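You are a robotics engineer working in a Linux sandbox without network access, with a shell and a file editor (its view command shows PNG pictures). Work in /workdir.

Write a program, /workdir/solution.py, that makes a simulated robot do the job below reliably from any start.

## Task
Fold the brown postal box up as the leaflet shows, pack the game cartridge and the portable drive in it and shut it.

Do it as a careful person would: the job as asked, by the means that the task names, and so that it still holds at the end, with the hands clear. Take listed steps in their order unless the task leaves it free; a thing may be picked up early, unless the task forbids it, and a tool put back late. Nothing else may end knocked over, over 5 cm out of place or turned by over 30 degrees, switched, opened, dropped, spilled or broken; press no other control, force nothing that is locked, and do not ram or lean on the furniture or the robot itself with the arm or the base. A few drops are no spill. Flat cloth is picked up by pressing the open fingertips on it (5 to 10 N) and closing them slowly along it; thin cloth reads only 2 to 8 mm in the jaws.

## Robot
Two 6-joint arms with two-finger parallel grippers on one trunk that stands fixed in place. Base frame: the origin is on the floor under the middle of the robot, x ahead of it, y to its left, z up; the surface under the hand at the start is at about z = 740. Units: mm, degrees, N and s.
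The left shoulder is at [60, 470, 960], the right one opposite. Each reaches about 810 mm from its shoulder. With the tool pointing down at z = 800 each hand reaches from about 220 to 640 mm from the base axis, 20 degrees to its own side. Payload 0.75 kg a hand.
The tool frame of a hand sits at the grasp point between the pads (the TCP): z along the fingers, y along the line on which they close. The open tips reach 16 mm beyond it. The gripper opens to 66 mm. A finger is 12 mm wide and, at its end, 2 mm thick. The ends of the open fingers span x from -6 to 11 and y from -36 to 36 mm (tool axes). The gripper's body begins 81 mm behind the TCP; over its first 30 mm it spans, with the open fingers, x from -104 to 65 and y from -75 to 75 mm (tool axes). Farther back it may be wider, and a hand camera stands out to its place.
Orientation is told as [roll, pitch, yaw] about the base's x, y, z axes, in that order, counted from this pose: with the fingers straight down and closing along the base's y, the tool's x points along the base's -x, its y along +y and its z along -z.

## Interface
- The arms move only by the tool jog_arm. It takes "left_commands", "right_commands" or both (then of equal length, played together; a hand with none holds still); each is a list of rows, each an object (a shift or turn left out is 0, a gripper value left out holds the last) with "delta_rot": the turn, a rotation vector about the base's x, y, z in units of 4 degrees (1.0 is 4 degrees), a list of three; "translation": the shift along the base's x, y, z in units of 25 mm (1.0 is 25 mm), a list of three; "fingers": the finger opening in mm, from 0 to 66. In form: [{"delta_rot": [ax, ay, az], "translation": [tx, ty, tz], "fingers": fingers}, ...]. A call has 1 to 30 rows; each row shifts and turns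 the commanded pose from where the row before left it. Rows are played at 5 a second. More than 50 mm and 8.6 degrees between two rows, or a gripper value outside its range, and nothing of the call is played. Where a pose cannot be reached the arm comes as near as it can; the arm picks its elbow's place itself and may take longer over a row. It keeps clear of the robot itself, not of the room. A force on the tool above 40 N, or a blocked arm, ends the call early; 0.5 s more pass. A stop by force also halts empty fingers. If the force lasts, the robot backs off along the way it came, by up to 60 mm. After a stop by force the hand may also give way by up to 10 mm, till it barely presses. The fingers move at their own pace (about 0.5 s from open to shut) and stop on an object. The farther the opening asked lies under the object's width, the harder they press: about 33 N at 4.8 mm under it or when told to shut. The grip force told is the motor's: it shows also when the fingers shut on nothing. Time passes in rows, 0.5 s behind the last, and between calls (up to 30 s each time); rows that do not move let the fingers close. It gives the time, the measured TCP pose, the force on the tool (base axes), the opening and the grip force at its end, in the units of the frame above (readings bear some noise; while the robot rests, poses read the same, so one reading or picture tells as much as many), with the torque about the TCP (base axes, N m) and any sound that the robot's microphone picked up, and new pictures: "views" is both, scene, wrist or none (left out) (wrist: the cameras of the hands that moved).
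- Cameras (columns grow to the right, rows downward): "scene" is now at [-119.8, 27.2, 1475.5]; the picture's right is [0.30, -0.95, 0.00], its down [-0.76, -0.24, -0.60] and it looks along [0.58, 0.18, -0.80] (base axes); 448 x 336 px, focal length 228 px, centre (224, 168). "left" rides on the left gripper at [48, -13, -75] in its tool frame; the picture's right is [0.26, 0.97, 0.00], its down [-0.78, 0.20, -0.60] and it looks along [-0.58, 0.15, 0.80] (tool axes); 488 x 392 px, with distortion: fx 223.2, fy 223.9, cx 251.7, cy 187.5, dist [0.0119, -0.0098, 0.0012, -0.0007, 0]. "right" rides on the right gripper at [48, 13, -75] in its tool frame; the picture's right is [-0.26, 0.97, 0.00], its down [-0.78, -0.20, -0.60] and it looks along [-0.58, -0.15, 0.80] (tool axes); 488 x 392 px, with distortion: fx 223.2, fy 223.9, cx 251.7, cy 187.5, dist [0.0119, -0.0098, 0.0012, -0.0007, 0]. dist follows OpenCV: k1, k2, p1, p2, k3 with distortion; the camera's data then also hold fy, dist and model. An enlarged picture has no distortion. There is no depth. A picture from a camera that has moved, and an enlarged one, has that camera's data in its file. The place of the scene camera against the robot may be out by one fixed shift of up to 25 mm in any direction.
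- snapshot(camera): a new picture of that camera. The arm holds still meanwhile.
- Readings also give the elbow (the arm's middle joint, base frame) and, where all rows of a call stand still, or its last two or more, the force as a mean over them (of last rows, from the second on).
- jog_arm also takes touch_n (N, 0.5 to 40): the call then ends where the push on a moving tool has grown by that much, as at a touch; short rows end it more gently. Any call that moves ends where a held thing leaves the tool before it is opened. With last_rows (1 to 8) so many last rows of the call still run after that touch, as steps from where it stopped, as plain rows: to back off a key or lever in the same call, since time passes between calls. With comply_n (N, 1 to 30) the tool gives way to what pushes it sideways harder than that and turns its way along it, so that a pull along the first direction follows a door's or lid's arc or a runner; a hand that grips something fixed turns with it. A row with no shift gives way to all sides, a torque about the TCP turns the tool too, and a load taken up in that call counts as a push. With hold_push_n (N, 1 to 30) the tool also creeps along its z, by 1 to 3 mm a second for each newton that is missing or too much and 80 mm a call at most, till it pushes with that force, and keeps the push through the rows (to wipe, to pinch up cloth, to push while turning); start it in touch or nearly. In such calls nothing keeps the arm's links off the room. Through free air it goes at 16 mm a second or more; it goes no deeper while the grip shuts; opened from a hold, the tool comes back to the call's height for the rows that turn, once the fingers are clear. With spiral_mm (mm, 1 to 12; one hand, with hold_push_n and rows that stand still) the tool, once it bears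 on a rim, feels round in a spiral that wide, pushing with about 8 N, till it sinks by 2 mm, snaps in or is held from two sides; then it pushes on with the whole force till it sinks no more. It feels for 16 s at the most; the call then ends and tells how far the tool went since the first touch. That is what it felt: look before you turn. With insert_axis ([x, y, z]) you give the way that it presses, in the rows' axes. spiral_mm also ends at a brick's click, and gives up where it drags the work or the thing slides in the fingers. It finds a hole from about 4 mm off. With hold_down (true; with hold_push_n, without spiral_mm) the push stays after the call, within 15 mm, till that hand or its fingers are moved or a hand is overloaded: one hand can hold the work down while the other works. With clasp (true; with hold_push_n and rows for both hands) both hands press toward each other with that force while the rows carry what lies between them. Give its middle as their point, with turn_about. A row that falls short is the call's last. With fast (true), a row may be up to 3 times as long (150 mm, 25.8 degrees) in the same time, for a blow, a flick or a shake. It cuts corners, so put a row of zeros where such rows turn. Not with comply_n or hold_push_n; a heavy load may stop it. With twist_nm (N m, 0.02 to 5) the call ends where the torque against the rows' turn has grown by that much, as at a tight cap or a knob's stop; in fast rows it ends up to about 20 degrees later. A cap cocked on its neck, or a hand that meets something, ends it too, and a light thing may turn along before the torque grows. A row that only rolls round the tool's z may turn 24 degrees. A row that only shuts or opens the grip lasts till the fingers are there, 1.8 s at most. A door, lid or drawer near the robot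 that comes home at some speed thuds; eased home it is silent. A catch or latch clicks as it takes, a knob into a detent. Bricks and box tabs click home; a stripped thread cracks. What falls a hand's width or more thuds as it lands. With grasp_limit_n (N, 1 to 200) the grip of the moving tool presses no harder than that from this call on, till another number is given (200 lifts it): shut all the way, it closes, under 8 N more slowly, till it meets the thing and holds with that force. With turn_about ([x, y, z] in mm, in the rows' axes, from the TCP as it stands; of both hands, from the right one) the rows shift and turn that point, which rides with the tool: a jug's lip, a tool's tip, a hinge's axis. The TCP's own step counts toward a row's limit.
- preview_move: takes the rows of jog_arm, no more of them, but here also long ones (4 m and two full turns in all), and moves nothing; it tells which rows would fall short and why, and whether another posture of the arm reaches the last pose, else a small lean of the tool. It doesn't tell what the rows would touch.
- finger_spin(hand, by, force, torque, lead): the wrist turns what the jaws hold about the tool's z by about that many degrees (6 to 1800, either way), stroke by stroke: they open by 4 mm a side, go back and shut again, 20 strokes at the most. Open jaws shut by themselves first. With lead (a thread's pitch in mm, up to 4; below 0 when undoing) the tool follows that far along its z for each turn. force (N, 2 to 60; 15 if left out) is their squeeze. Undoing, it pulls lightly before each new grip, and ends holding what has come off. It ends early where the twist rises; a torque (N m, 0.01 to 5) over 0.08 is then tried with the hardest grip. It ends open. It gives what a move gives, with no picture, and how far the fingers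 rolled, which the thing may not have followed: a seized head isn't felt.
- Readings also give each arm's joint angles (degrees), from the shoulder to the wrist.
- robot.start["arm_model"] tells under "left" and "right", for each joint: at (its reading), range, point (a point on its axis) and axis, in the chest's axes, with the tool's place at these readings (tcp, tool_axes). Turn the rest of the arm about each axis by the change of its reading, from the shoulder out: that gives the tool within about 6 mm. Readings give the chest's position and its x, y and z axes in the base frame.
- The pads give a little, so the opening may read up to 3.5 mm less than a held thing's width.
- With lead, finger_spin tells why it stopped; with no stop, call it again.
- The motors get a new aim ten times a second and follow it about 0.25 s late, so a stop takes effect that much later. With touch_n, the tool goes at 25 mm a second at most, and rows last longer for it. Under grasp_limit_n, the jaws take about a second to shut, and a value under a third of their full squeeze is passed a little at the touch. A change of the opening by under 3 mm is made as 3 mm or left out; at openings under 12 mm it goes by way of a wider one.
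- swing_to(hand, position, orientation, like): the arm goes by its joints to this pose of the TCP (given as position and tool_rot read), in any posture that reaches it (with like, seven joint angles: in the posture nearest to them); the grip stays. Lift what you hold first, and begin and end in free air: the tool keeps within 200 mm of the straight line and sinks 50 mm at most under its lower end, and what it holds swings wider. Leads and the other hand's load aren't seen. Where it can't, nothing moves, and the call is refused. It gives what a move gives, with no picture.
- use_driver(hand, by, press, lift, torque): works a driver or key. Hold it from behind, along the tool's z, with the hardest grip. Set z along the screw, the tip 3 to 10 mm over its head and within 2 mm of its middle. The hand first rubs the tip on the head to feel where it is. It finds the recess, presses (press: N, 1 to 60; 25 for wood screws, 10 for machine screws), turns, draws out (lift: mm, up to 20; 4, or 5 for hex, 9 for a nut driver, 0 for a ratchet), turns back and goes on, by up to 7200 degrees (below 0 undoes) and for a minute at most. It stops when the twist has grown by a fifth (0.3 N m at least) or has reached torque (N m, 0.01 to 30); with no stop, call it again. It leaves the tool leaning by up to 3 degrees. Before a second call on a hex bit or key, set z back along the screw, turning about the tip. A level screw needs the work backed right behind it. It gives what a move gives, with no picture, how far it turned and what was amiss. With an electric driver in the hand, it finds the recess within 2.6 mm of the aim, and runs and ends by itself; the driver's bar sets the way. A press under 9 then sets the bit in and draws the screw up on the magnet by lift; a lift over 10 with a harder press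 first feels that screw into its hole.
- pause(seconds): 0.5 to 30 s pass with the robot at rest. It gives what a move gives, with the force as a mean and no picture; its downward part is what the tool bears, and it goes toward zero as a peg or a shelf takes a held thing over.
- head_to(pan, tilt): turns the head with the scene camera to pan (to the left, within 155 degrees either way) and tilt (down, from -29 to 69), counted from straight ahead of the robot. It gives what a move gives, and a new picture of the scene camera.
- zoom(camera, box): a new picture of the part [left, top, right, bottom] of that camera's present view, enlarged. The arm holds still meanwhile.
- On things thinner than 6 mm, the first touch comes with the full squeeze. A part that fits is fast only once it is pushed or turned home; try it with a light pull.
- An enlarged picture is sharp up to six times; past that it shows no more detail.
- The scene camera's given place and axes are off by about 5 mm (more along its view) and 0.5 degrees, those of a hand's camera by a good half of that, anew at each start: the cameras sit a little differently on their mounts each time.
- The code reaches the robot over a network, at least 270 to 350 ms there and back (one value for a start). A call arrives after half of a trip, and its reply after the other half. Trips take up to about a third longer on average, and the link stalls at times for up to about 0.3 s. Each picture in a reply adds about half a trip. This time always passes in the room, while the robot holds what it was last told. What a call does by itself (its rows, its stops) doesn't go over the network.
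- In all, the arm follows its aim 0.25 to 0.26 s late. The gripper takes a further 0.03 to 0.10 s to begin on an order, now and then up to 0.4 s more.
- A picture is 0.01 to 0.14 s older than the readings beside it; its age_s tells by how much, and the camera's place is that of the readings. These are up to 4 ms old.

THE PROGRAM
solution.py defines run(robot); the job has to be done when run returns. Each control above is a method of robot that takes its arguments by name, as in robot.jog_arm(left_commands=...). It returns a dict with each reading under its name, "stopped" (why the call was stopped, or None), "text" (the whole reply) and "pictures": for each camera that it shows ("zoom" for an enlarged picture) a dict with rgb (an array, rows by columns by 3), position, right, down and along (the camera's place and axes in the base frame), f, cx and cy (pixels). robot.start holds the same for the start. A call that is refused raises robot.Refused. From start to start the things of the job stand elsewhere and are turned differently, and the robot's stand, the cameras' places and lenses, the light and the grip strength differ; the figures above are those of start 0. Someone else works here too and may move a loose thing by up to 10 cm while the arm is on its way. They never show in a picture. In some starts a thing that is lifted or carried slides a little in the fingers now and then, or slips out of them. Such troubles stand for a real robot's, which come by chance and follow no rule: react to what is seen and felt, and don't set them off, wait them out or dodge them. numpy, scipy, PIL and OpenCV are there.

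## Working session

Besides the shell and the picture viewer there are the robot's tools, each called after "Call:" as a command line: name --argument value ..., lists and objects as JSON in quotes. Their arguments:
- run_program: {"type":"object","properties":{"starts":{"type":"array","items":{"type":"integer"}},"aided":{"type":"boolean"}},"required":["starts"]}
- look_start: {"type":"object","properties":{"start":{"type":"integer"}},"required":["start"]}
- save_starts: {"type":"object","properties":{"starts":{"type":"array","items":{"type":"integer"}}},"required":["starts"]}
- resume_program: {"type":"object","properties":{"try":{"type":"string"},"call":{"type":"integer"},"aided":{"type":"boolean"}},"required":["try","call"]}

Start 0 reads:
time: 0.0
left_position: [407.2, 333.3, 1057.1]
left_tool_rot: [0.4, 1.1, 0.0]
left_ft_force: [0.2, 0.2, -0.9]
left_ft_torque: [0.03, 0.03, -0.05]
left_gripper_width: 65.9
left_gripper_force: 0.1
left_joint angles: [21.5, 3.4, 0.0, 86.5, 0.0, 91.3, 21.4]
left_elbow: [132.1, 442.0, 1256.0]
right_position: [397.2, -599.8, 980.0]
right_tool_rot: [0.6, 1.4, -0.1]
right_ft_force: [-0.5, 0.2, 0.0]
right_ft_torque: [0.0, -0.01, 0.0]
right_gripper_width: 65.9
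right_gripper_force: 0.0
right_joint angles: [-21.1, 3.3, 0.0, 101.5, 0.0, 76.8, -21.0]
right_elbow: [131.8, -498.2, 1255.9]
chest position: [-0.2, -0.2, 960.0]
chest axes: [[1.0, 0.0, 0.0], [0.0, 1.0, 0.0], [0.0, 0.0, 1.0]]
head pan, tilt: [17.4, 52.9]
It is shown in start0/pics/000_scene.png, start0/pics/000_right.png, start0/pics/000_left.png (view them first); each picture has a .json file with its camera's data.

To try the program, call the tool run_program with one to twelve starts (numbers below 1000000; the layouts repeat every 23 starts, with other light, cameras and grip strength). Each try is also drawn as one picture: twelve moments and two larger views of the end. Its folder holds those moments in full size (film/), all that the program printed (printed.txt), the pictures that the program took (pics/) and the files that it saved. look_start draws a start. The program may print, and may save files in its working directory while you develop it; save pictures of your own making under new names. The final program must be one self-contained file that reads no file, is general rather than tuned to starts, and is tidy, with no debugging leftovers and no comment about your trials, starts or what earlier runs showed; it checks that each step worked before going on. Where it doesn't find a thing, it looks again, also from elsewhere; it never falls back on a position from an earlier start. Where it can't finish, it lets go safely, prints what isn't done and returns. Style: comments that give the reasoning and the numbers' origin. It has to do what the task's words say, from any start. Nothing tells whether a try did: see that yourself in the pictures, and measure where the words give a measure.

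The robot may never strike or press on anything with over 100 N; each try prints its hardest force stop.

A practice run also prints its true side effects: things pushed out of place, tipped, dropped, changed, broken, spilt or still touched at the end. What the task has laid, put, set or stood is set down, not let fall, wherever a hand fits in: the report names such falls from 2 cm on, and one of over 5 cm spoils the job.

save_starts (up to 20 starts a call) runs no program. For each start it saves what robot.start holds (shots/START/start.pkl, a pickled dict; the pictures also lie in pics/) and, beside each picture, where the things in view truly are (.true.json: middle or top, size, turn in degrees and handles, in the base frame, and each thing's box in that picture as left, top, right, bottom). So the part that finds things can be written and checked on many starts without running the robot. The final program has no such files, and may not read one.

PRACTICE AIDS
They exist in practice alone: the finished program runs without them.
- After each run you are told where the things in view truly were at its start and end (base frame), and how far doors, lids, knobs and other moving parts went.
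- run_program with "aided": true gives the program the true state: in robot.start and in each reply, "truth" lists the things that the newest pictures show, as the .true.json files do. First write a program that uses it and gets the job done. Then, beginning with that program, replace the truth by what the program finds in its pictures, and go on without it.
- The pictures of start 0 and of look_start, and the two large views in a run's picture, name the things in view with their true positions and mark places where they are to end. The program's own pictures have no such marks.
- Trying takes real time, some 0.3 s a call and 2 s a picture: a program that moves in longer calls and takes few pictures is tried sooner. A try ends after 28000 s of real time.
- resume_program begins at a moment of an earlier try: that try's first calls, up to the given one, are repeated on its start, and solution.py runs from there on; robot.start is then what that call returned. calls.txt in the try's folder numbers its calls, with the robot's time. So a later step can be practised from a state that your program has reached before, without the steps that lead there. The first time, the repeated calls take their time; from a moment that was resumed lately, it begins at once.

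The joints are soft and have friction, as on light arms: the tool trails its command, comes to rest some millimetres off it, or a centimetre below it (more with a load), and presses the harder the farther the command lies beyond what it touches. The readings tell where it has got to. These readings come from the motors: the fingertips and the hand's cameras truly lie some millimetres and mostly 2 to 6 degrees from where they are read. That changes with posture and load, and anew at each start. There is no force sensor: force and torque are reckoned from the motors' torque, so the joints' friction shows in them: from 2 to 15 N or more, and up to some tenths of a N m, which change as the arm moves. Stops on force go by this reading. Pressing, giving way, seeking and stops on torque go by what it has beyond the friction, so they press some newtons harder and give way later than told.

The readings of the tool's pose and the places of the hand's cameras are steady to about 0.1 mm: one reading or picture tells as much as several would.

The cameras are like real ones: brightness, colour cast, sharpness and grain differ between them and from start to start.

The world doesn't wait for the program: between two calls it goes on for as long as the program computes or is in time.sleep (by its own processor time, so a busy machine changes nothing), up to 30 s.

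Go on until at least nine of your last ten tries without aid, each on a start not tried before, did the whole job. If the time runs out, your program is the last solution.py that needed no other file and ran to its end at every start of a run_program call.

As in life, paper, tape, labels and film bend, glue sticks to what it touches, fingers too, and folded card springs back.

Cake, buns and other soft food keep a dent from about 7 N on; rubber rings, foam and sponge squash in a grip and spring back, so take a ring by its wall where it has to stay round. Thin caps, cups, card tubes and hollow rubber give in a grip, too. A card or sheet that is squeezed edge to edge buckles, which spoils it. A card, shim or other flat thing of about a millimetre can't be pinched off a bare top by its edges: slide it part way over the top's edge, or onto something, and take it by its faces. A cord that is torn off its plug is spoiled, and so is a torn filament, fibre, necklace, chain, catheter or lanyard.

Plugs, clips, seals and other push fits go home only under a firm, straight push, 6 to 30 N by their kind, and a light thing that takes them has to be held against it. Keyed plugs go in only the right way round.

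```bash
cd /workdir; ls -laR . | head -60; cat start0/pics/*.json; nproc; free -g; python3 -c "import cv2, scipy, numpy; print(cv2.__version__, scipy.__version__, numpy.__version__)"
```

```text
.:
total 16
drwxr-xr-x  4 agent agent 4096 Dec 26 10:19 .
drwxr-xr-x 22 root  root  4096 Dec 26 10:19 ..
drwxr-xr-x  2 agent agent 4096 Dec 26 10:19 pics
drwxr-xr-x  3 agent agent 4096 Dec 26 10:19 start0

./pics:
total 8
drwxr-xr-x 2 agent agent 4096 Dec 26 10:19 .
drwxr-xr-x 4 agent agent 4096 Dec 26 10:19 ..

./start0:
total 12
drwxr-xr-x 3 agent agent 4096 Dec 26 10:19 .
drwxr-xr-x 4 agent agent 4096 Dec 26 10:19 ..
drwxr-xr-x 2 agent agent 4096 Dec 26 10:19 pics

./start0/pics:
total 808
drwxr-xr-x 2 agent agent   4096 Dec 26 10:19 .
drwxr-xr-x 3 agent agent   4096 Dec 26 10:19 ..
-rw-r--r-- 1 agent agent    273 Jan  1  1970 000_left.json
-rw-r--r-- 1 agent agent 281013 Jan  1  1970 000_left.png
-rw-r--r-- 1 agent agent    276 Jan  1  1970 000_right.json
-rw-r--r-- 1 agent agent 304396 Jan  1  1970 000_right.png
-rw-r--r-- 1 agent agent    194 Jan  1  1970 000_scene.json
-rw-r--r-- 1 agent agent 213322 Jan  1  1970 000_scene.png
{"position": [360.3, 319.7, 1132.0], "right": [-0.2556, 0.9668, 0.0115], "down": [0.787, 0.201, 0.5834], "along": [0.5617, 0.1582, -0.8122], "f": 223.2, "cx": 251.7, "cy": 187.5, "fy": 223.9, "dist": [0.0119, -0.0098, 0.0012, -0.0007, 0], "model": "radial", "age_s": 0.107}{"position": [350.9, -587.2, 1056.0], "right": [0.2574, 0.9663, 0.0026], "down": [0.7903, -0.2121, 0.5748], "along": [0.556, -0.1459, -0.8183], "f": 223.2, "cx": 251.7, "cy": 187.5, "fy": 223.9, "dist": [0.0119, -0.0098, 0.0012, -0.0007, 0], "model": "radial", "age_s": 0.099}{"position": [-119.8, 27.2, 1475.5], "right": [0.2983, -0.9545, 0.0], "down": [-0.7618, -0.2381, -0.6025], "along":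 [0.5751, 0.1797, -0.7981], "f": 228.1, "cx": 224.0, "cy": 168.0, "age_s": 0.1}2
               total        used        free      shared  buff/cache   available
Mem:               3           0           3           0           0           3
Swap:              0           0           0
4.12.0 1.16.1 2.3.5
```

View /workdir/start0/pics/000_scene.png

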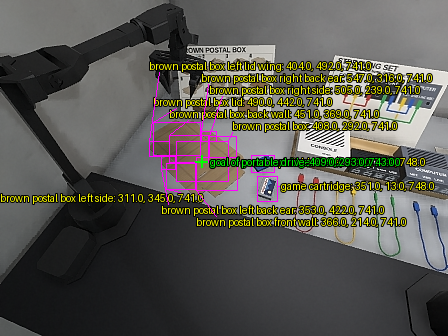

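View /workdir/start0/pics/000_left.png

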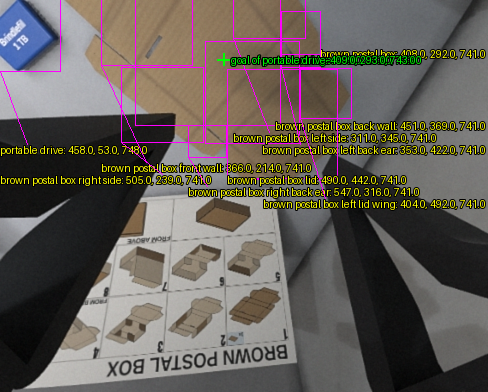

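View /workdir/start0/pics/000_right.png

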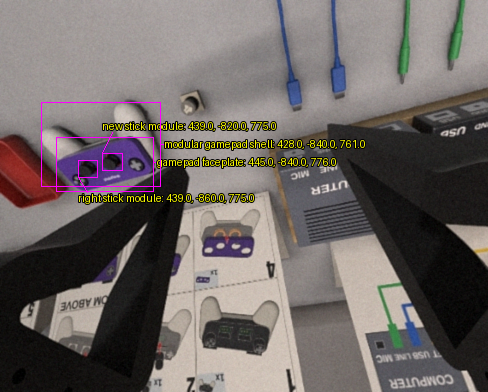

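Call:
save_starts --starts '[0,1,2,3,4,5,6,7,8,9,10,11,12,13,14,15,16,17,18,19]'

```text
shots/0: start.pkl, pics/000_scene.true.json, pics/000_right.true.json, pics/000_left.true.json
shots/1: start.pkl, pics/000_scene.true.json, pics/000_right.true.json, pics/000_left.true.json
shots/2: start.pkl, pics/000_scene.true.json, pics/000_right.true.json, pics/000_left.true.json
shots/3: start.pkl, pics/000_scene.true.json, pics/000_right.true.json, pics/000_left.true.json
shots/4: start.pkl, pics/000_scene.true.json, pics/000_right.true.json, pics/000_left.true.json
shots/5: start.pkl, pics/000_scene.true.json, pics/000_right.true.json, pics/000_left.true.json
shots/6: start.pkl, pics/000_scene.true.json, pics/000_right.true.json, pics/000_left.true.json
shots/7: start.pkl, pics/000_scene.true.json, pics/000_right.true.json, pics/000_left.true.json
shots/8: start.pkl, pics/000_scene.true.json, pics/000_right.true.json, pics/000_left.true.json
shots/9: start.pkl, pics/000_scene.true.json, pics/000_right.true.json, pics/000_left.true.json
shots/10: start.pkl, pics/000_scene.true.json, pics/000_right.true.json, pics/000_left.true.json
shots/11: start.pkl, pics/000_scene.true.json, pics/000_right.true.json, pics/000_left.true.json
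shots/12: start.pkl, pics/000_scene.true.json, pics/000_right.true.json, pics/000_left.true.json
shots/13: start.pkl, pics/000_scene.true.json, pics/000_right.true.json, pics/000_left.true.json
shots/14: start.pkl, pics/000_scene.true.json, pics/000_right.true.json, pics/000_left.true.json
shots/15: start.pkl, pics/000_scene.true.json, pics/000_right.true.json, pics/000_left.true.json
shots/16: start.pkl, pics/000_scene.true.json, pics/000_right.true.json, pics/000_left.true.json
shots/17: start.pkl, pics/000_scene.true.json, pics/000_right.true.json, pics/000_left.true.json
shots/18: start.pkl, pics/000_scene.true.json, pics/000_right.true.json, pics/000_left.true.json
shots/19: start.pkl, pics/000_scene.true.json, pics/000_right.true.json, pics/000_left.true.json
```

Call:
look_start --start 1

```text
time: 0.0
left_position: [309.1, 333.4, 1036.2]
left_tool_rot: [0.5, 0.8, 0.0]
left_ft_force: [-0.6, 1.1, 0.6]
left_ft_torque: [0.0, 0.07, 0.02]
left_gripper_width: 66.0
left_gripper_force: 0.1
left_joint angles: [28.7, -13.3, 0.0, 109.0, 0.0, 85.3, 28.7]
left_elbow: [50.0, 475.0, 1266.1]
right_position: [348.3, -44.1, 970.6]
right_tool_rot: [-1.0, 0.9, 0.5]
right_ft_force: [0.2, -0.4, -0.1]
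right_ft_torque: [0.05, -0.03, 0.0]
right_gripper_width: 66.0
right_gripper_force: 0.0
right_joint angles: [55.8, 34.6, 0.0, 56.0, 0.2, 90.8, 55.2]
right_elbow: [183.0, -288.9, 1173.0]
chest position: [-0.0, -0.1, 960.1]
chest axes: [[1.0, 0.0, 0.0], [0.0, 1.0, 0.0], [0.0, 0.0, 1.0]]
head pan, tilt: [36.4, 44.8]
pictures: runs/002_start1/pics/000_scene.png, runs/002_start1/pics/000_right.png, runs/002_start1/pics/000_left.png
```

```bash
cd /workdir; cat shots/0/pics/000_scene.true.json; echo; cat shots/0/pics/000_left.true.json; echo; python3 -c "
import pickle
d=pickle.load(open('shots/0/start.pkl','rb'))
for k,v in d.items():
    if k!='pictures': print(k, v)
for k,v in d['pictures'].items(): print(k, {a:b for a,b in v.items() if a!='rgb'})
"
```

```text
{"time_s": 0.0, "things": [{"name": "brown postal box", "centre": [408.0, 292.0, 741.0], "size": [173.0, 128.0, 3.0], "yaw": -29.0, "tilt": 0, "foot_top_z": [740.0, 743.0], "box": [176, 141, 228, 181]}, {"name": "game cartridge", "centre": [351.0, 13.0, 748.0], "size": [86.0, 54.0, 16.0], "yaw": 175.0, "tilt": 0, "foot_top_z": [740.0, 756.0], "box": [257, 176, 277, 201]}, {"name": "brown postal box inside", "top": [409.0, 293.0, 743.0], "size": [146.0, 91.0], "yaw": -29.0}, {"name": "portable drive", "centre": [458.0, 53.0, 748.0], "size": [80.0, 50.0, 16.0], "yaw": 136.0, "tilt": 0, "foot_top_z": [740.0, 756.0], "box": [251, 155, 274, 172]}, {"name": "new stick module", "centre": [439.0, -820.0, 775.0], "size": [24.0, 24.0, 35.0], "yaw": -89.0, "tilt": 0, "foot_top_z": [758.0, 793.0]}, {"name": "gamepad faceplate", "centre": [445.0, -840.0, 776.0], "size": [128.0, 56.0, 11.0], "yaw": -90.0, "tilt": 0, "foot_top_z": [770.0, 781.0]}, {"name": "brown postal box back wall", "centre": [451.0, 369.0, 741.0], "moves": "turns",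 "axis": [0.88, -0.48, 0.0], "pivot": [439.0, 348.0, 741.0], "now": -0.0, "shut_open": [90.0, 0.0], "box": [169, 135, 208, 162]}, {"name": "brown postal box left side", "centre": [311.0, 345.0, 741.0], "moves": "turns", "axis": [0.48, 0.88, 0.0], "pivot": [332.0, 333.0, 741.0], "now": -0.0, "shut_open": [90.0, 0.0], "box": [166, 163, 195, 189]}, {"name": "modular gamepad shell", "centre": [428.0, -840.0, 761.0], "size": [160.0, 103.0, 41.0], "yaw": -90.0, "tilt": 0, "foot_top_z": [740.0, 781.0]}, {"name": "brown postal box left back ear", "centre": [353.0, 422.0, 741.0], "handles": [[372.0, 435.0, 741.0]], "moves": "turns", "axis": [0.88, -0.48, 0.0], "pivot": [340.0, 398.0, 741.0], "now": 0.0, "shut_open": [90.0, 0.0], "box": [161, 156, 175, 169]}, {"name": "right stick module", "centre": [439.0, -860.0, 775.0], "size": [24.0, 24.0, 35.0], "yaw": -91.0, "tilt": 0, "foot_top_z": [758.0, 793.0]}, {"name": "brown postal box front wall", "centre": [366.0, 214.0, 741.0], "moves": "turns", "axis": [-0.88, 0.48, 0.0], "pivot": [378.0, 235.0, 741.0], "now": -0.0, "shut_open": [90.0, 0.0], "box": [196, 157, 237, 190]}, {"name": "brown postal box lid", "centre": [490.0, 442.0, 741.0], "moves": "turns", "axis": [0.88, -0.48, 0.0], "pivot": [462.0, 390.0, 741.0], "now": -0.0, "shut_open": [90.0, 0.0], "box": [153, 122, 200, 155]}, {"name": "brown postal box right side", "centre": [505.0, 239.0, 741.0], "moves": "turns", "axis": [-0.48, -0.88, 0.0], "pivot": [484.0, 250.0, 741.0], "now": -0.0, "shut_open": [90.0, 0.0], "box": [209, 136, 236, 157]}, {"name": "brown postal box right back ear", "centre": [547.0, 316.0, 741.0], "handles": [[553.0, 336.0, 741.0]], "moves": "turns", "axis": [0.88, -0.48, 0.0], "pivot": [535.0, 292.0, 741.0], "now": 0.0, "shut_open": [90.0, 0.0], "box": [201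, 131, 216, 141]}, {"name": "brown postal box left lid wing", "centre": [404.0, 492.0, 741.0], "handles": [[397.0, 509.0, 741.0]], "moves": "turns", "axis": [0.48, 0.88, 0.0], "pivot": [418.0, 481.0, 741.0], "now": 0.0, "shut_open": [90.0, 0.0], "box": [149, 141, 169, 156]}]}
{"time_s": 0.0, "things": [{"name": "brown postal box", "centre": [408.0, 292.0, 741.0], "size": [173.0, 128.0, 3.0], "yaw": -29.0, "tilt": 0, "foot_top_z": [740.0, 743.0], "box": [135, -21, 280, 125]}, {"name": "game cartridge", "centre": [351.0, 13.0, 748.0], "size": [86.0, 54.0, 16.0], "yaw": 175.0, "tilt": 0, "foot_top_z": [740.0, 756.0]}, {"name": "brown postal box inside", "top": [409.0, 293.0, 743.0], "size": [146.0, 91.0], "yaw": -29.0}, {"name": "portable drive", "centre": [458.0, 53.0, 748.0], "size": [80.0, 50.0, 16.0], "yaw": 136.0, "tilt": 0, "foot_top_z": [740.0, 756.0], "box": [-6, -2, 60, 71]}, {"name": "new stick module", "centre": [439.0, -820.0, 775.0], "size": [24.0, 24.0, 35.0], "yaw": -89.0, "tilt": 0, "foot_top_z": [758.0, 793.0]}, {"name": "gamepad faceplate", "centre": [445.0, -840.0, 776.0], "size": [128.0, 56.0, 11.0], "yaw": -90.0, "tilt": 0, "foot_top_z": [770.0, 781.0]}, {"name": "brown postal box back wall", "centre": [451.0, 369.0, 741.0], "moves": "turns", "axis": [0.88, -0.48, 0.0], "pivot": [439.0, 348.0, 741.0], "now": -0.0, "shut_open": [90.0, 0.0], "box": [205, 41, 299, 143]}, {"name": "brown postal box left side", "centre": [311.0, 345.0, 741.0], "moves": "turns", "axis": [0.48, 0.88, 0.0], "pivot": [332.0, 333.0, 741.0], "now": -0.0, "shut_open": [90.0, 0.0], "box": [233, -21, 305, 38]}, {"name": "modular gamepad shell", "centre": [428.0, -840.0, 761.0], "size": [160.0, 103.0, 41.0], "yaw": -90.0, "tilt": 0, "foot_top_z": [740.0, 781.0]}, {"name": "brown postal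 box left back ear", "centre": [353.0, 422.0, 741.0], "handles": [[372.0, 435.0, 741.0]], "moves": "turns", "axis": [0.88, -0.48, 0.0], "pivot": [340.0, 398.0, 741.0], "now": 0.0, "shut_open": [90.0, 0.0], "box": [281, 11, 320, 67]}, {"name": "right stick module", "centre": [439.0, -860.0, 775.0], "size": [24.0, 24.0, 35.0], "yaw": -91.0, "tilt": 0, "foot_top_z": [758.0, 793.0]}, {"name": "brown postal box front wall", "centre": [366.0, 214.0, 741.0], "moves": "turns", "axis": [-0.88, 0.48, 0.0], "pivot": [378.0, 235.0, 741.0], "now": -0.0, "shut_open": [90.0, 0.0], "box": [101, -21, 192, 65]}, {"name": "brown postal box lid", "centre": [490.0, 442.0, 741.0], "moves": "turns", "axis": [0.88, -0.48, 0.0], "pivot": [462.0, 390.0, 741.0], "now": -0.0, "shut_open": [90.0, 0.0], "box": [227, 69, 337, 178]}, {"name": "brown postal box right side", "centre": [505.0, 239.0, 741.0], "moves": "turns", "axis": [-0.48, -0.88, 0.0], "pivot": [484.0, 250.0, 741.0], "now": -0.0, "shut_open": [90.0, 0.0], "box": [121, 67, 203, 142]}, {"name": "brown postal box right back ear", "centre": [547.0, 316.0, 741.0], "handles": [[553.0, 336.0, 741.0]], "moves": "turns", "axis": [0.88, -0.48, 0.0], "pivot": [535.0, 292.0, 741.0], "now": 0.0, "shut_open": [90.0, 0.0], "box": [188, 125, 226, 157]}, {"name": "brown postal box left lid wing", "centre": [404.0, 492.0, 741.0], "handles": [[397.0, 509.0, 741.0]], "moves": "turns", "axis": [0.48, 0.88, 0.0], "pivot": [418.0, 481.0, 741.0], "now": 0.0, "shut_open": [90.0, 0.0], "box": [300, 68, 351, 118]}]}
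stopped None
text time: 0.0
left_position: [407.2, 333.3, 1057.1]
left_tool_rot: [0.4, 1.1, 0.0]
left_ft_force: [0.2, 0.2, -0.9]
left_ft_torque: [0.03, 0.03, -0.05]
left_gripper_width: 65.9
left_gripper_force: 0.1
left_joint angles: [21.5, 3.4, 0.0, 86.5, 0.0, 91.3, 21.4]
left_elbow: [132.1, 442.0, 1256.0]
right_position: [397.2, -599.8, 980.0]
right_tool_rot: [0.6, 1.4, -0.1]
right_ft_force: [-0.5, 0.2, 0.0]
right_ft_torque: [0.0, -0.01, 0.0]
right_gripper_width: 65.9
right_gripper_force: 0.0
right_joint angles: [-21.1, 3.3, 0.0, 101.5, 0.0, 76.8, -21.0]
right_elbow: [131.8, -498.2, 1255.9]
chest position: [-0.2, -0.2, 960.0]
chest axes: [[1.0, 0.0, 0.0], [0.0, 1.0, 0.0], [0.0, 0.0, 1.0]]
head pan, tilt: [17.4, 52.9]
time 0.0
left_position [407.2, 333.3, 1057.1]
left_tool_rot [0.4, 1.1, 0.0]
left_ft_force [0.2, 0.2, -0.9]
left_ft_torque [0.03, 0.03, -0.05]
left_gripper_width 65.9
left_gripper_force 0.1
left_joint angles [21.5, 3.4, 0.0, 86.5, 0.0, 91.3, 21.4]
left_elbow [132.1, 442.0, 1256.0]
right_position [397.2, -599.8, 980.0]
right_tool_rot [0.6, 1.4, -0.1]
right_ft_force [-0.5, 0.2, 0.0]
right_ft_torque [0.0, -0.01, 0.0]
right_gripper_width 65.9
right_gripper_force 0.0
right_joint angles [-21.1, 3.3, 0.0, 101.5, 0.0, 76.8, -21.0]
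right_elbow [131.8, -498.2, 1255.9]
chest position [-0.2, -0.2, 960.0]
chest axes [[1.0, 0.0, 0.0], [0.0, 1.0, 0.0], [0.0, 0.0, 1.0]]
head pan, tilt [17.4, 52.9]
arm_model {'left': {'at': [21.51, 3.39, 0.0, 86.46, 0.0, 91.33, 21.43], 'range': [[-175.0, 175.0], [-104.0, 70.0], [0.0, 0.0], [2.0, 178.0], [-175.0, 175.0], [-105.0, 126.0], [-175.0, 175.0]], 'point': [[60.0, 470.0, -48.0], [60.0, 470.0, 0.0], [60.0, 470.0, 0.0], [131.8, 441.7, 296.0], [317.9, 368.4, 296.5], [410.9, 331.7, 296.8], [408.9, 332.5, 192.1]], 'axis': [[0.0, 0.0, -1.0], [0.3666, 0.9304, 0.0], [0.0, 0.0, 0.0], [0.3666, 0.9304, 0.0], [-0.9304, 0.3666, -0.0027], [0.3666, 0.9304, -0.0001], [0.0191, -0.0075, 0.9998]], 'slides': [False, False, False, False, False, False, False], 'tcp': [407.2, 333.2, 97.1], 'tool_axes': [[-0.9998, 0.0005, 0.0183], [0.0006, 1.0, 0.0074], [-0.0183, 0.0075, -0.9998]]}, 'right': {'at': [-21.06, 3.28, 0.0, 101.52, 0.0, 76.79, -21.01], 'range': [[-175.0, 175.0], [-104.0, 70.0], [0.0, 0.0], [2.0, 178.0], [-175.0, 175.0], [-105.0, 126.0], [-175.0, 175.0]], 'point': [[60.0, -470.0, -48.1], [60.0, -470.0, 0.0], [60.0, -470.0, 0.0], [131.5, -497.5, 296.1], [312.0, -567.0, 245.0], [402.2, -601.8, 219.4], [399.5, -600.7, 114.7]], 'axis': [[0.0, 0.0, 1.0], [0.3593, 0.9332, 0.0], [0.0, 0.0, 0.0], [0.3593, 0.9332, 0.0], [0.9022, -0.3474, -0.2555], [0.3593, 0.9332, 0.0], [-0.026, 0.01, -0.9996]], 'slides': [False, False, False, False, False, False, False], 'tcp': [397.1, -599.8, 19.8], 'tool_axes': [[-0.9997, 0.0015, 0.0252], [0.0018, 0.9999, 0.01], [-0.0252, 0.01, -0.9996]]}}
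scene {'position': array([-119.8,   27.2, 1475.5]), 'right': array([ 0.2983, -0.9545,  0.    ]), 'down': array([-0.7618, -0.2381, -0.6025]), 'along': array([ 0.5751,  0.1797, -0.7981]), 'f': 228.1, 'cx': 224.0, 'cy': 168.0, 'age_s': 0.1}
right {'position': array([ 350.9, -587.2, 1056. ]), 'right': array([0.2574, 0.9663, 0.0026]), 'down': array([ 0.7903, -0.2121,  0.5748]), 'along': array([ 0.556 , -0.1459, -0.8183]), 'f': 223.2, 'cx': 251.7, 'cy': 187.5, 'fy': 223.9, 'dist': array([ 0.0119, -0.0098,  0.0012, -0.0007,  0.    ]), 'model': 'radial', 'age_s': 0.099}
left {'position': array([ 360.3,  319.7, 1132. ]), 'right': array([-0.2556,  0.9668,  0.0115]), 'down': array([0.787 , 0.201 , 0.5834]), 'along': array([ 0.5617,  0.1582, -0.8122]), 'f': 223.2, 'cx': 251.7, 'cy': 187.5, 'fy': 223.9, 'dist': array([ 0.0119, -0.0098,  0.0012, -0.0007,  0.    ]), 'model': 'radial', 'age_s': 0.107}
```

```bash
cd /workdir; python3 -c "
from PIL import Image
ims=[Image.open(f'shots/{i}/pics/000_scene.png') for i in range(20)]
W,H=ims[0].size
for k in range(2):
    M=Image.new('RGB',(W*4,H*3))
    for i,im in enumerate(ims[k*10:k*10+10]): M.paste(im,((i%4)*W,(i//4)*H))
    M.save(f'pics/m{k}.png')
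"
```

```text
(no output)
```

View /workdir/pics/m0.png

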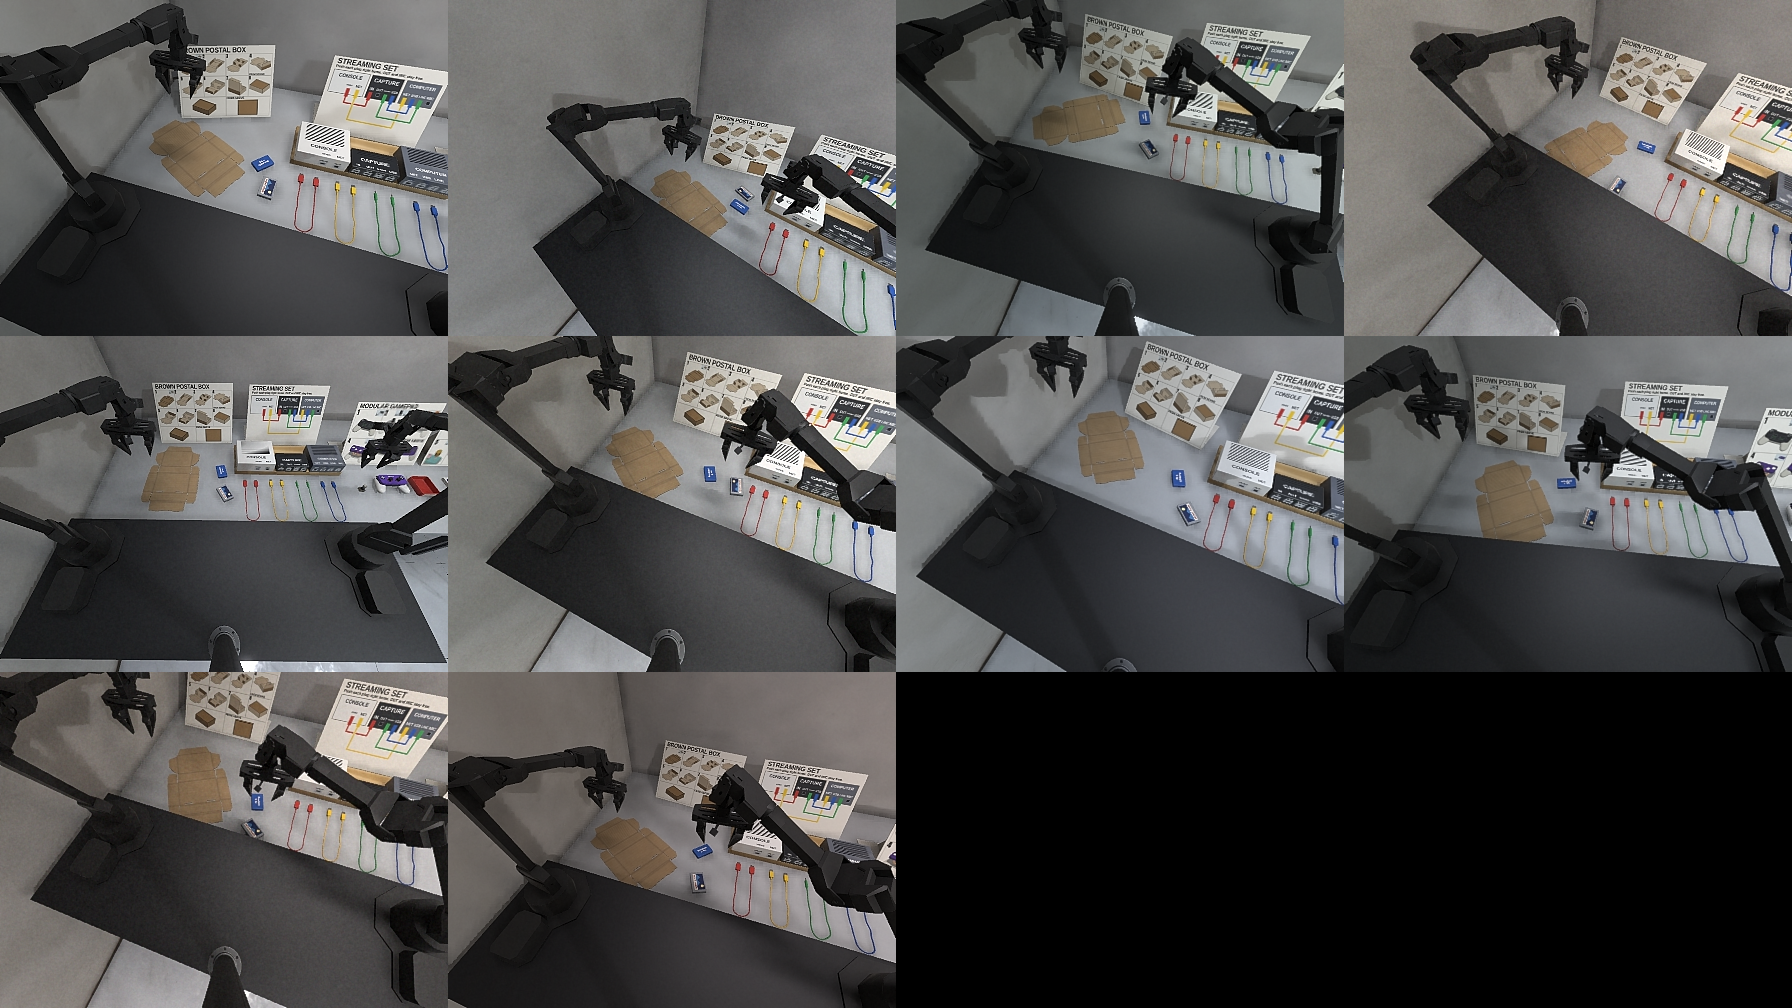

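```bash
cd /workdir; cat > tab.py <<'E'
import json,glob,pickle,sys
for i in range(23):
    try: T=json.load(open(f'shots/{i}/pics/000_scene.true.json'))['things']
    except: continue
    d={t['name']:t for t in T}
    s=pickle.load(open(f'shots/{i}/start.pkl','rb'))
    b=d['brown postal box']; c=d.get('game cartridge'); p=d.get('portable drive')
    print(i,b['centre'],b['size'],b['yaw'],'| cart',c and (c['centre'],c['size'],c['yaw']),'| drive',p and (p['centre'],p['size'],p['yaw']), s['left_position'], s['right_position'])
names=set()
for f in glob.glob('shots/*/pics/*.true.json'):
    for t in json.load(open(f))['things']: names.add(t['name'])
print(sorted(names))
E
python3 tab.py
cat > solution.py <<'E'
import numpy as np
from PIL import Image
def run(robot):
    r=robot.jog_arm(left_commands=[{"translation":[-0.6,1,0]}]*8)
    r=robot.head_to(pan=17,tilt=40)
    print(r['text'])
    s=r['pictures']['scene']
    def proj(p):
        d=np.array(p)-s['position']; z=d@s['along']
        return s['cx']+s['f']*(d@s['right'])/z, s['cy']+s['f']*(d@s['down'])/z
    u,v=proj([680,290,850])
    print(u,v)
    robot.zoom(camera='scene',box=[int(u-60),int(v-45),int(u+60),int(v+45)])
    for du in (-25,25):
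        for dv in (-18,18):
            robot.zoom(camera='scene',box=[int(u+du-32),int(v+dv-24),int(u+du+32),int(v+dv+24)])
    u,v=proj([430,330,740])
    robot.zoom(camera='scene',box=[int(u-60),int(v-45),int(u+60),int(v+45)])
E
```

```text
0 [408.0, 292.0, 741.0] [173.0, 128.0, 3.0] -29.0 | cart ([351.0, 13.0, 748.0], [86.0, 54.0, 16.0], 175.0) | drive ([458.0, 53.0, 748.0], [80.0, 50.0, 16.0], 136.0) [407.2, 333.3, 1057.1] [397.2, -599.8, 980.0]
1 [311.0, 251.0, 741.0] [173.0, 128.0, 3.0] -19.0 | cart ([539.0, 64.0, 748.0], [86.0, 54.0, 16.0], 69.0) | drive ([443.0, 56.0, 748.0], [80.0, 50.0, 16.0], -99.0) [309.1, 333.4, 1036.2] [348.3, -44.1, 970.6]
2 [459.0, 327.0, 741.0] [173.0, 128.0, 3.0] 29.0 | cart ([341.0, 6.0, 748.0], [86.0, 54.0, 16.0], -138.0) | drive ([514.0, 60.0, 748.0], [80.0, 50.0, 16.0], -163.0) [415.3, 407.1, 1025.5] [350.8, -12.5, 973.3]
3 [317.0, 311.0, 741.0] [173.0, 128.0, 3.0] -112.0 | cart ([259.0, 74.0, 748.0], [86.0, 54.0, 16.0], 177.0) | drive ([527.0, 50.0, 748.0], [80.0, 50.0, 16.0], -81.0) [342.7, 396.6, 1032.7] [409.5, -558.0, 938.2]
4 [434.0, 273.0, 741.0] [173.0, 128.0, 3.0] -91.0 | cart ([367.0, 1.0, 748.0], [86.0, 54.0, 16.0], -152.0) | drive ([508.0, 20.0, 748.0], [80.0, 50.0, 16.0], 12.0) [339.7, 297.7, 1032.5] [394.7, -604.1, 930.6]
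5 [363.0, 370.0, 741.0] [173.0, 128.0, 3.0] -36.0 | cart ([419.0, -35.0, 748.0], [86.0, 54.0, 16.0], 15.0) | drive ([436.0, 91.0, 748.0], [80.0, 50.0, 16.0], 24.0) [360.9, 451.5, 1015.3] [351.2, 1.7, 973.1]
6 [483.0, 377.0, 741.0] [173.0, 128.0, 3.0] -54.0 | cart ([324.0, -25.0, 748.0], [86.0, 54.0, 16.0], 44.0) | drive ([462.0, 58.0, 748.0], [80.0, 50.0, 16.0], -158.0) [365.2, 448.0, 1074.2] [407.1, -565.6, 933.8]
7 [360.0, 288.0, 741.0] [173.0, 128.0, 3.0] -62.0 | cart ([339.0, -12.0, 748.0], [86.0, 54.0, 16.0], 168.0) | drive ([506.0, 93.0, 748.0], [80.0, 50.0, 16.0], -80.0) [378.7, 411.9, 1063.5] [351.2, -3.7, 966.6]
8 [362.0, 318.0, 741.0] [173.0, 128.0, 3.0] -62.0 | cart ([253.0, 44.0, 748.0], [86.0, 54.0, 16.0], -129.0) | drive ([388.0, 60.0, 748.0], [80.0, 50.0, 16.0], -163.0) [332.3, 473.5, 1020.3] [282.7, 42.2, 940.6]
9 [366.0, 327.0, 741.0] [173.0, 128.0, 3.0] -30.0 | cart ([306.0, 44.0, 748.0], [86.0, 54.0, 16.0], -159.0) | drive ([467.0, 59.0, 748.0], [80.0, 50.0, 16.0], -46.0) [389.8, 426.0, 970.3] [286.9, 12.3, 1034.9]
10 [335.0, 294.0, 741.0] [173.0, 128.0, 3.0] -73.0 | cart ([313.0, 51.0, 748.0], [86.0, 54.0, 16.0], -139.0) | drive ([517.0, 55.0, 748.0], [80.0, 50.0, 16.0], -139.0) [333.2, 471.3, 983.3] [408.8, -561.4, 932.4]
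11 [363.0, 320.0, 741.0] [173.0, 128.0, 3.0] -76.0 | cart ([282.0, 25.0, 748.0], [86.0, 54.0, 16.0], -53.0) | drive ([486.0, 33.0, 748.0], [80.0, 50.0, 16.0], 46.0) [375.8, 462.7, 1022.0] [350.8, -21.3, 993.5]
12 [417.0, 341.0, 741.0] [173.0, 128.0, 3.0] -91.0 | cart ([430.0, 151.0, 748.0], [86.0, 54.0, 16.0], -78.0) | drive ([462.0, 18.0, 748.0], [80.0, 50.0, 16.0], -158.0) [351.5, 400.0, 997.0] [405.1, -573.4, 931.4]
13 [458.0, 323.0, 741.0] [173.0, 128.0, 3.0] 7.0 | cart ([312.0, 24.0, 748.0], [86.0, 54.0, 16.0], 101.0) | drive ([453.0, 4.0, 748.0], [80.0, 50.0, 16.0], -144.0) [357.3, 365.8, 1033.3] [286.5, 8.8, 986.5]
14 [392.0, 243.0, 741.0] [173.0, 128.0, 3.0] 12.0 | cart ([302.0, 2.0, 748.0], [86.0, 54.0, 16.0], -68.0) | drive ([439.0, 8.0, 748.0], [80.0, 50.0, 16.0], -21.0) [293.9, 337.2, 1032.7] [349.0, -35.5, 963.2]
15 [349.0, 244.0, 741.0] [173.0, 128.0, 3.0] -87.0 | cart ([360.0, 19.0, 748.0], [86.0, 54.0, 16.0], -142.0) | drive ([549.0, 74.0, 748.0], [80.0, 50.0, 16.0], 50.0) [403.0, 383.5, 1074.4] [400.8, -594.7, 1048.6]
16 [317.0, 251.0, 741.0] [173.0, 128.0, 3.0] -84.0 | cart ([335.0, 34.0, 748.0], [86.0, 54.0, 16.0], -109.0) | drive ([608.0, 94.0, 748.0], [80.0, 50.0, 16.0], 127.0) [335.4, 454.3, 992.4] [402.7, -581.0, 932.8]
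17 [460.0, 299.0, 741.0] [173.0, 128.0, 3.0] 63.0 | cart ([328.0, -26.0, 748.0], [86.0, 54.0, 16.0], -15.0) | drive ([541.0, 34.0, 748.0], [80.0, 50.0, 16.0], -21.0) [389.7, 367.8, 1036.6] [397.5, -598.1, 961.3]
18 [433.0, 377.0, 741.0] [173.0, 128.0, 3.0] -124.0 | cart ([283.0, 152.0, 748.0], [86.0, 54.0, 16.0], 83.0) | drive ([442.0, -8.0, 748.0], [80.0, 50.0, 16.0], -50.0) [265.5, 421.3, 988.6] [409.0, -558.1, 932.5]
19 [385.0, 303.0, 741.0] [173.0, 128.0, 3.0] -111.0 | cart ([275.0, 36.0, 748.0], [86.0, 54.0, 16.0], -45.0) | drive ([410.0, 66.0, 748.0], [80.0, 50.0, 16.0], -61.0) [423.2, 428.5, 1073.9] [404.7, -575.0, 934.6]
['brown postal box', 'brown postal box back wall', 'brown postal box front wall', 'brown postal box inner wall', 'brown postal box inside', 'brown postal box left back ear', 'brown postal box left front ear', 'brown postal box left lid wing', 'brown postal box left side', 'brown postal box lid', 'brown postal box lid flap', 'brown postal box right back ear', 'brown postal box right front ear', 'brown postal box right lid wing', 'brown postal box right side', 'brown postal box wall top', 'game cartridge', 'gamepad faceplate', 'left lock ring', 'modular gamepad shell', 'network plug', 'new stick module', 'portable drive', 'right lock ring', 'right stick module', 'video lead', 'video plug']
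```

Call:
save_starts --starts '[20,21,22]'

```text
shots/20: start.pkl, pics/000_scene.true.json, pics/000_right.true.json, pics/000_left.true.json
shots/21: start.pkl, pics/000_scene.true.json, pics/000_right.true.json, pics/000_left.true.json
shots/22: start.pkl, pics/000_scene.true.json, pics/000_right.true.json, pics/000_left.true.json
```

Call:
run_program --starts '[0]'

```text
start 0: the program ran to its end; ended at 7 s after 8 calls; force stops 0; side effects: none; picture: runs/004_start0/film.png
truly, at the start (base frame, mm): brown postal box middle [408.0, 292.0, 741.0], turned -29.0 degrees; game cartridge middle [351.0, 13.0, 748.0], turned 175.0 degrees; brown postal box inside top [409.0, 293.0, 743.0], turned -29.0 degrees; portable drive middle [458.0, 53.0, 748.0], turned 136.0 degrees; new stick module middle [439.0, -820.0, 775.0], turned -89.0 degrees; gamepad faceplate middle [445.0, -840.0, 776.0], turned -90.0 degrees; brown postal box back wall middle [451.0, 369.0, 741.0], turned to -0.0 degrees (shut 90.0, open 0.0); brown postal box left side middle [311.0, 345.0, 741.0], turned to -0.0 degrees (shut 90.0, open 0.0); modular gamepad shell middle [428.0, -840.0, 761.0], turned -90.0 degrees; brown postal box left back ear middle [353.0, 422.0, 741.0], turned to 0.0 degrees (shut 90.0, open 0.0); right stick module middle [439.0, -860.0, 775.0], turned -91.0 degrees; brown postal box front wall middle [366.0, 214.0, 741.0], turned to -0.0 degrees (shut 90.0, open 0.0); brown postal box lid middle [490.0, 442.0, 741.0], turned to -0.0 degrees (shut 90.0, open 0.0); brown postal box right side middle [505.0, 239.0, 741.0], turned to -0.0 degrees (shut 90.0, open 0.0); brown postal box right back ear middle [547.0, 316.0, 741.0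], turned to 0.0 degrees (shut 90.0, open 0.0); brown postal box left lid wing middle [404.0, 492.0, 741.0], turned to 0.0 degrees (shut 90.0, open 0.0)
truly, at the end (base frame, mm): brown postal box middle [408.0, 292.0, 741.0], turned -29.0 degrees; game cartridge middle [351.0, 13.0, 748.0], turned 175.0 degrees; brown postal box inside top [409.0, 293.0, 743.0], turned -29.0 degrees; portable drive middle [458.0, 53.0, 748.0], turned 136.0 degrees; new stick module middle [439.0, -820.0, 775.0], turned -89.0 degrees; gamepad faceplate middle [445.0, -840.0, 776.0], turned -90.0 degrees; modular gamepad shell middle [428.0, -840.0, 761.0], turned -90.0 degrees; right stick module middle [439.0, -860.0, 775.0], turned -91.0 degrees; brown postal box left lid wing middle [404.0, 492.0, 741.0], turned to 0.0 degrees (shut 90.0, open 0.0); brown postal box left back ear middle [353.0, 422.0, 741.0], turned to 0.0 degrees (shut 90.0, open 0.0); brown postal box left side middle [311.0, 345.0, 741.0], turned to -0.0 degrees (shut 90.0, open 0.0); brown postal box lid middle [490.0, 442.0, 741.0], turned to -0.0 degrees (shut 90.0, open 0.0); network plug middle [434.0, -291.0, 746.0], turned -90.0 degrees; leaflet middle [674.0, -840.0, 873.0], turned -90.0 degrees; brown postal box back wall middle [451.0, 369.0, 741.0], turned to -0.0 degrees (shut 90.0, open 0.0); brown postal box lid flap middle [528.0, 511.0, 741.0], turned to 0.0 degrees (shut 90.0, open 0.0)
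truly, parts that move: brown postal box back wall turns from 90 (shut) to 0 (open) degrees: -0 at the start, -0 to -0 on the way, -0 at the end; brown postal box left side turns from 90 (shut) to 0 (open) degrees: -0 at the start, -0 to -0 on the way, -0 at the end; brown postal box left back ear turns from 90 (shut) to 0 (open) degrees: 0 at the start, 0 to 0 on the way, 0 at the end; brown postal box front wall turns from 90 (shut) to 0 (open) degrees: -0 at the start, -0 to -0 on the way, -0 at the end; brown postal box lid turns from 90 (shut) to 0 (open) degrees: -0 at the start, -0 to -0 on the way, -0 at the end; brown postal box right side turns from 90 (shut) to 0 (open) degrees: -0 at the start, -0 to -0 on the way, -0 at the end; brown postal box right back ear turns from 90 (shut) to 0 (open) degrees: 0 at the start, 0 to 0 on the way, 0 at the end; brown postal box left lid wing turns from 90 (shut) to 0 (open) degrees: 0 at the start, 0 to 0 on the way, 0 at the end
time: 3.8
left_position: [288.7, 532.4, 1060.6]
left_tool_rot: [-0.2, 0.8, 0.1]
left_ft_force: [7.3, -0.3, 3.6]
left_ft_torque: [0.07, -0.03, 0.11]
left_gripper_width: 65.9
left_gripper_force: 0.0
left_joint angles: [-15.2, -22.6, 0.0, 112.5, -0.1, 90.9, -15.2]
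left_elbow: [2.1, 453.9, 1259.8]
right_position: [397.2, -599.3, 980.0]
right_tool_rot: [0.7, 1.4, -0.1]
right_ft_force: [-0.3, 1.2, -0.3]
right_ft_torque: [-0.13, -0.09, -0.03]
right_gripper_width: 65.9
right_gripper_force: 0.1
right_joint angles: [-21.1, 3.3, 0.0, 101.5, 0.1, 76.9, -21.0]
right_elbow: [131.8, -498.2, 1255.9]
chest position: [-0.2, -0.2, 960.0]
chest axes: [[1.0, 0.0, 0.0], [0.0, 1.0, 0.0], [0.0, 0.0, 1.0]]
head pan, tilt: [16.9, 40.1]
219.7578505159264 160.05666374782405
```

```bash
cd /workdir; python3 tab.py | tail -4; ls -R runs/004_start0; cat runs/004_start0/calls.txt; python3 -c "
from PIL import Image
import glob
for f in sorted(glob.glob('runs/004_start0/pics/*.png')): print(f, Image.open(f).size)"
```

```text
20 [403.0, 299.0, 741.0] [173.0, 128.0, 3.0] 0.0 | cart ([425.0, 71.0, 748.0], [86.0, 54.0, 16.0], 82.0) | drive ([379.0, -37.0, 748.0], [80.0, 50.0, 16.0], 175.0) [368.1, 410.8, 1007.1] [285.1, 25.6, 942.0]
21 [425.0, 278.0, 741.0] [173.0, 128.0, 3.0] -80.0 | cart ([392.0, 24.0, 748.0], [86.0, 54.0, 16.0], 74.0) | drive ([517.0, 81.0, 748.0], [80.0, 50.0, 16.0], 142.0) [362.8, 418.7, 1056.8] [399.3, -591.1, 930.5]
22 [329.0, 251.0, 741.0] [173.0, 128.0, 3.0] -56.0 | cart ([317.0, 19.0, 748.0], [86.0, 54.0, 16.0], -128.0) | drive ([590.0, 85.0, 748.0], [80.0, 50.0, 16.0], 107.0) [345.1, 370.6, 973.0] [402.3, -584.3, 972.1]
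['brown postal box', 'brown postal box back wall', 'brown postal box front wall', 'brown postal box inner wall', 'brown postal box inside', 'brown postal box left back ear', 'brown postal box left front ear', 'brown postal box left lid wing', 'brown postal box left side', 'brown postal box lid', 'brown postal box lid flap', 'brown postal box right back ear', 'brown postal box right front ear', 'brown postal box right lid wing', 'brown postal box right side', 'brown postal box wall top', 'game cartridge', 'gamepad faceplate', 'left lock ring', 'modular gamepad shell', 'network plug', 'new stick module', 'portable drive', 'right lock ring', 'right stick module', 'video lead', 'video plug']
runs/004_start0:
calls.txt
film
film.png
pics
printed.txt
solution.py

runs/004_start0/film:
00_0s.png
01_0s.png
02_0s.png
03_4s.png
04_4s.png
05_4s.png
06_4s.png
07_4s.png
08_4s.png
09_7s.png
10_7s.png
11_7s.png

runs/004_start0/pics:
000_left.json
000_left.png
000_right.json
000_right.png
000_scene.json
000_scene.png
002_scene.json
002_scene.png
003_zoom.json
003_zoom.png
004_zoom.json
004_zoom.png
005_zoom.json
005_zoom.png
006_zoom.json
006_zoom.png
007_zoom.json
007_zoom.png
008_zoom.json
008_zoom.png
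1 2.3 s jog_arm
2 3.8 s head_to
3 4.4 s zoom
4 4.9 s zoom
5 5.4 s zoom
6 6.0 s zoom
7 6.5 s zoom
8 7.0 s zoom
runs/004_start0/pics/000_left.png (488, 392)
runs/004_start0/pics/000_right.png (488, 392)
runs/004_start0/pics/000_scene.png (448, 336)
runs/004_start0/pics/002_scene.png (448, 336)
runs/004_start0/pics/003_zoom.png (448, 336)
runs/004_start0/pics/004_zoom.png (448, 336)
runs/004_start0/pics/005_zoom.png (448, 336)
runs/004_start0/pics/006_zoom.png (448, 336)
runs/004_start0/pics/007_zoom.png (448, 336)
runs/004_start0/pics/008_zoom.png (448, 336)
```

```bash
cd /workdir; cat > mont.py <<'E'
import sys
from PIL import Image, ImageDraw
out=sys.argv[1]; cols=int(sys.argv[2]); sc=float(sys.argv[3]); fs=sys.argv[4:]
ims=[Image.open(f).convert('RGB') for f in fs]
W=int(max(i.size[0] for i in ims)*sc); H=int(max(i.size[1] for i in ims)*sc)
rows=(len(ims)+cols-1)//cols
M=Image.new('RGB',(W*cols,H*rows))
for i,(im,f) in enumerate(zip(ims,fs)):
    im=im.resize((int(im.size[0]*sc),int(im.size[1]*sc)),Image.LANCZOS)
    ImageDraw.Draw(im).text((3,3),f.split('/')[-1][:-4],fill=(255,255,0))
    M.paste(im,((i%cols)*W,(i//cols)*H))
M.save(out)
E
python3 mont.py pics/a.png 3 1.4 runs/004_start0/pics/00[3-8]_zoom.png
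```

```text
(no output)
```

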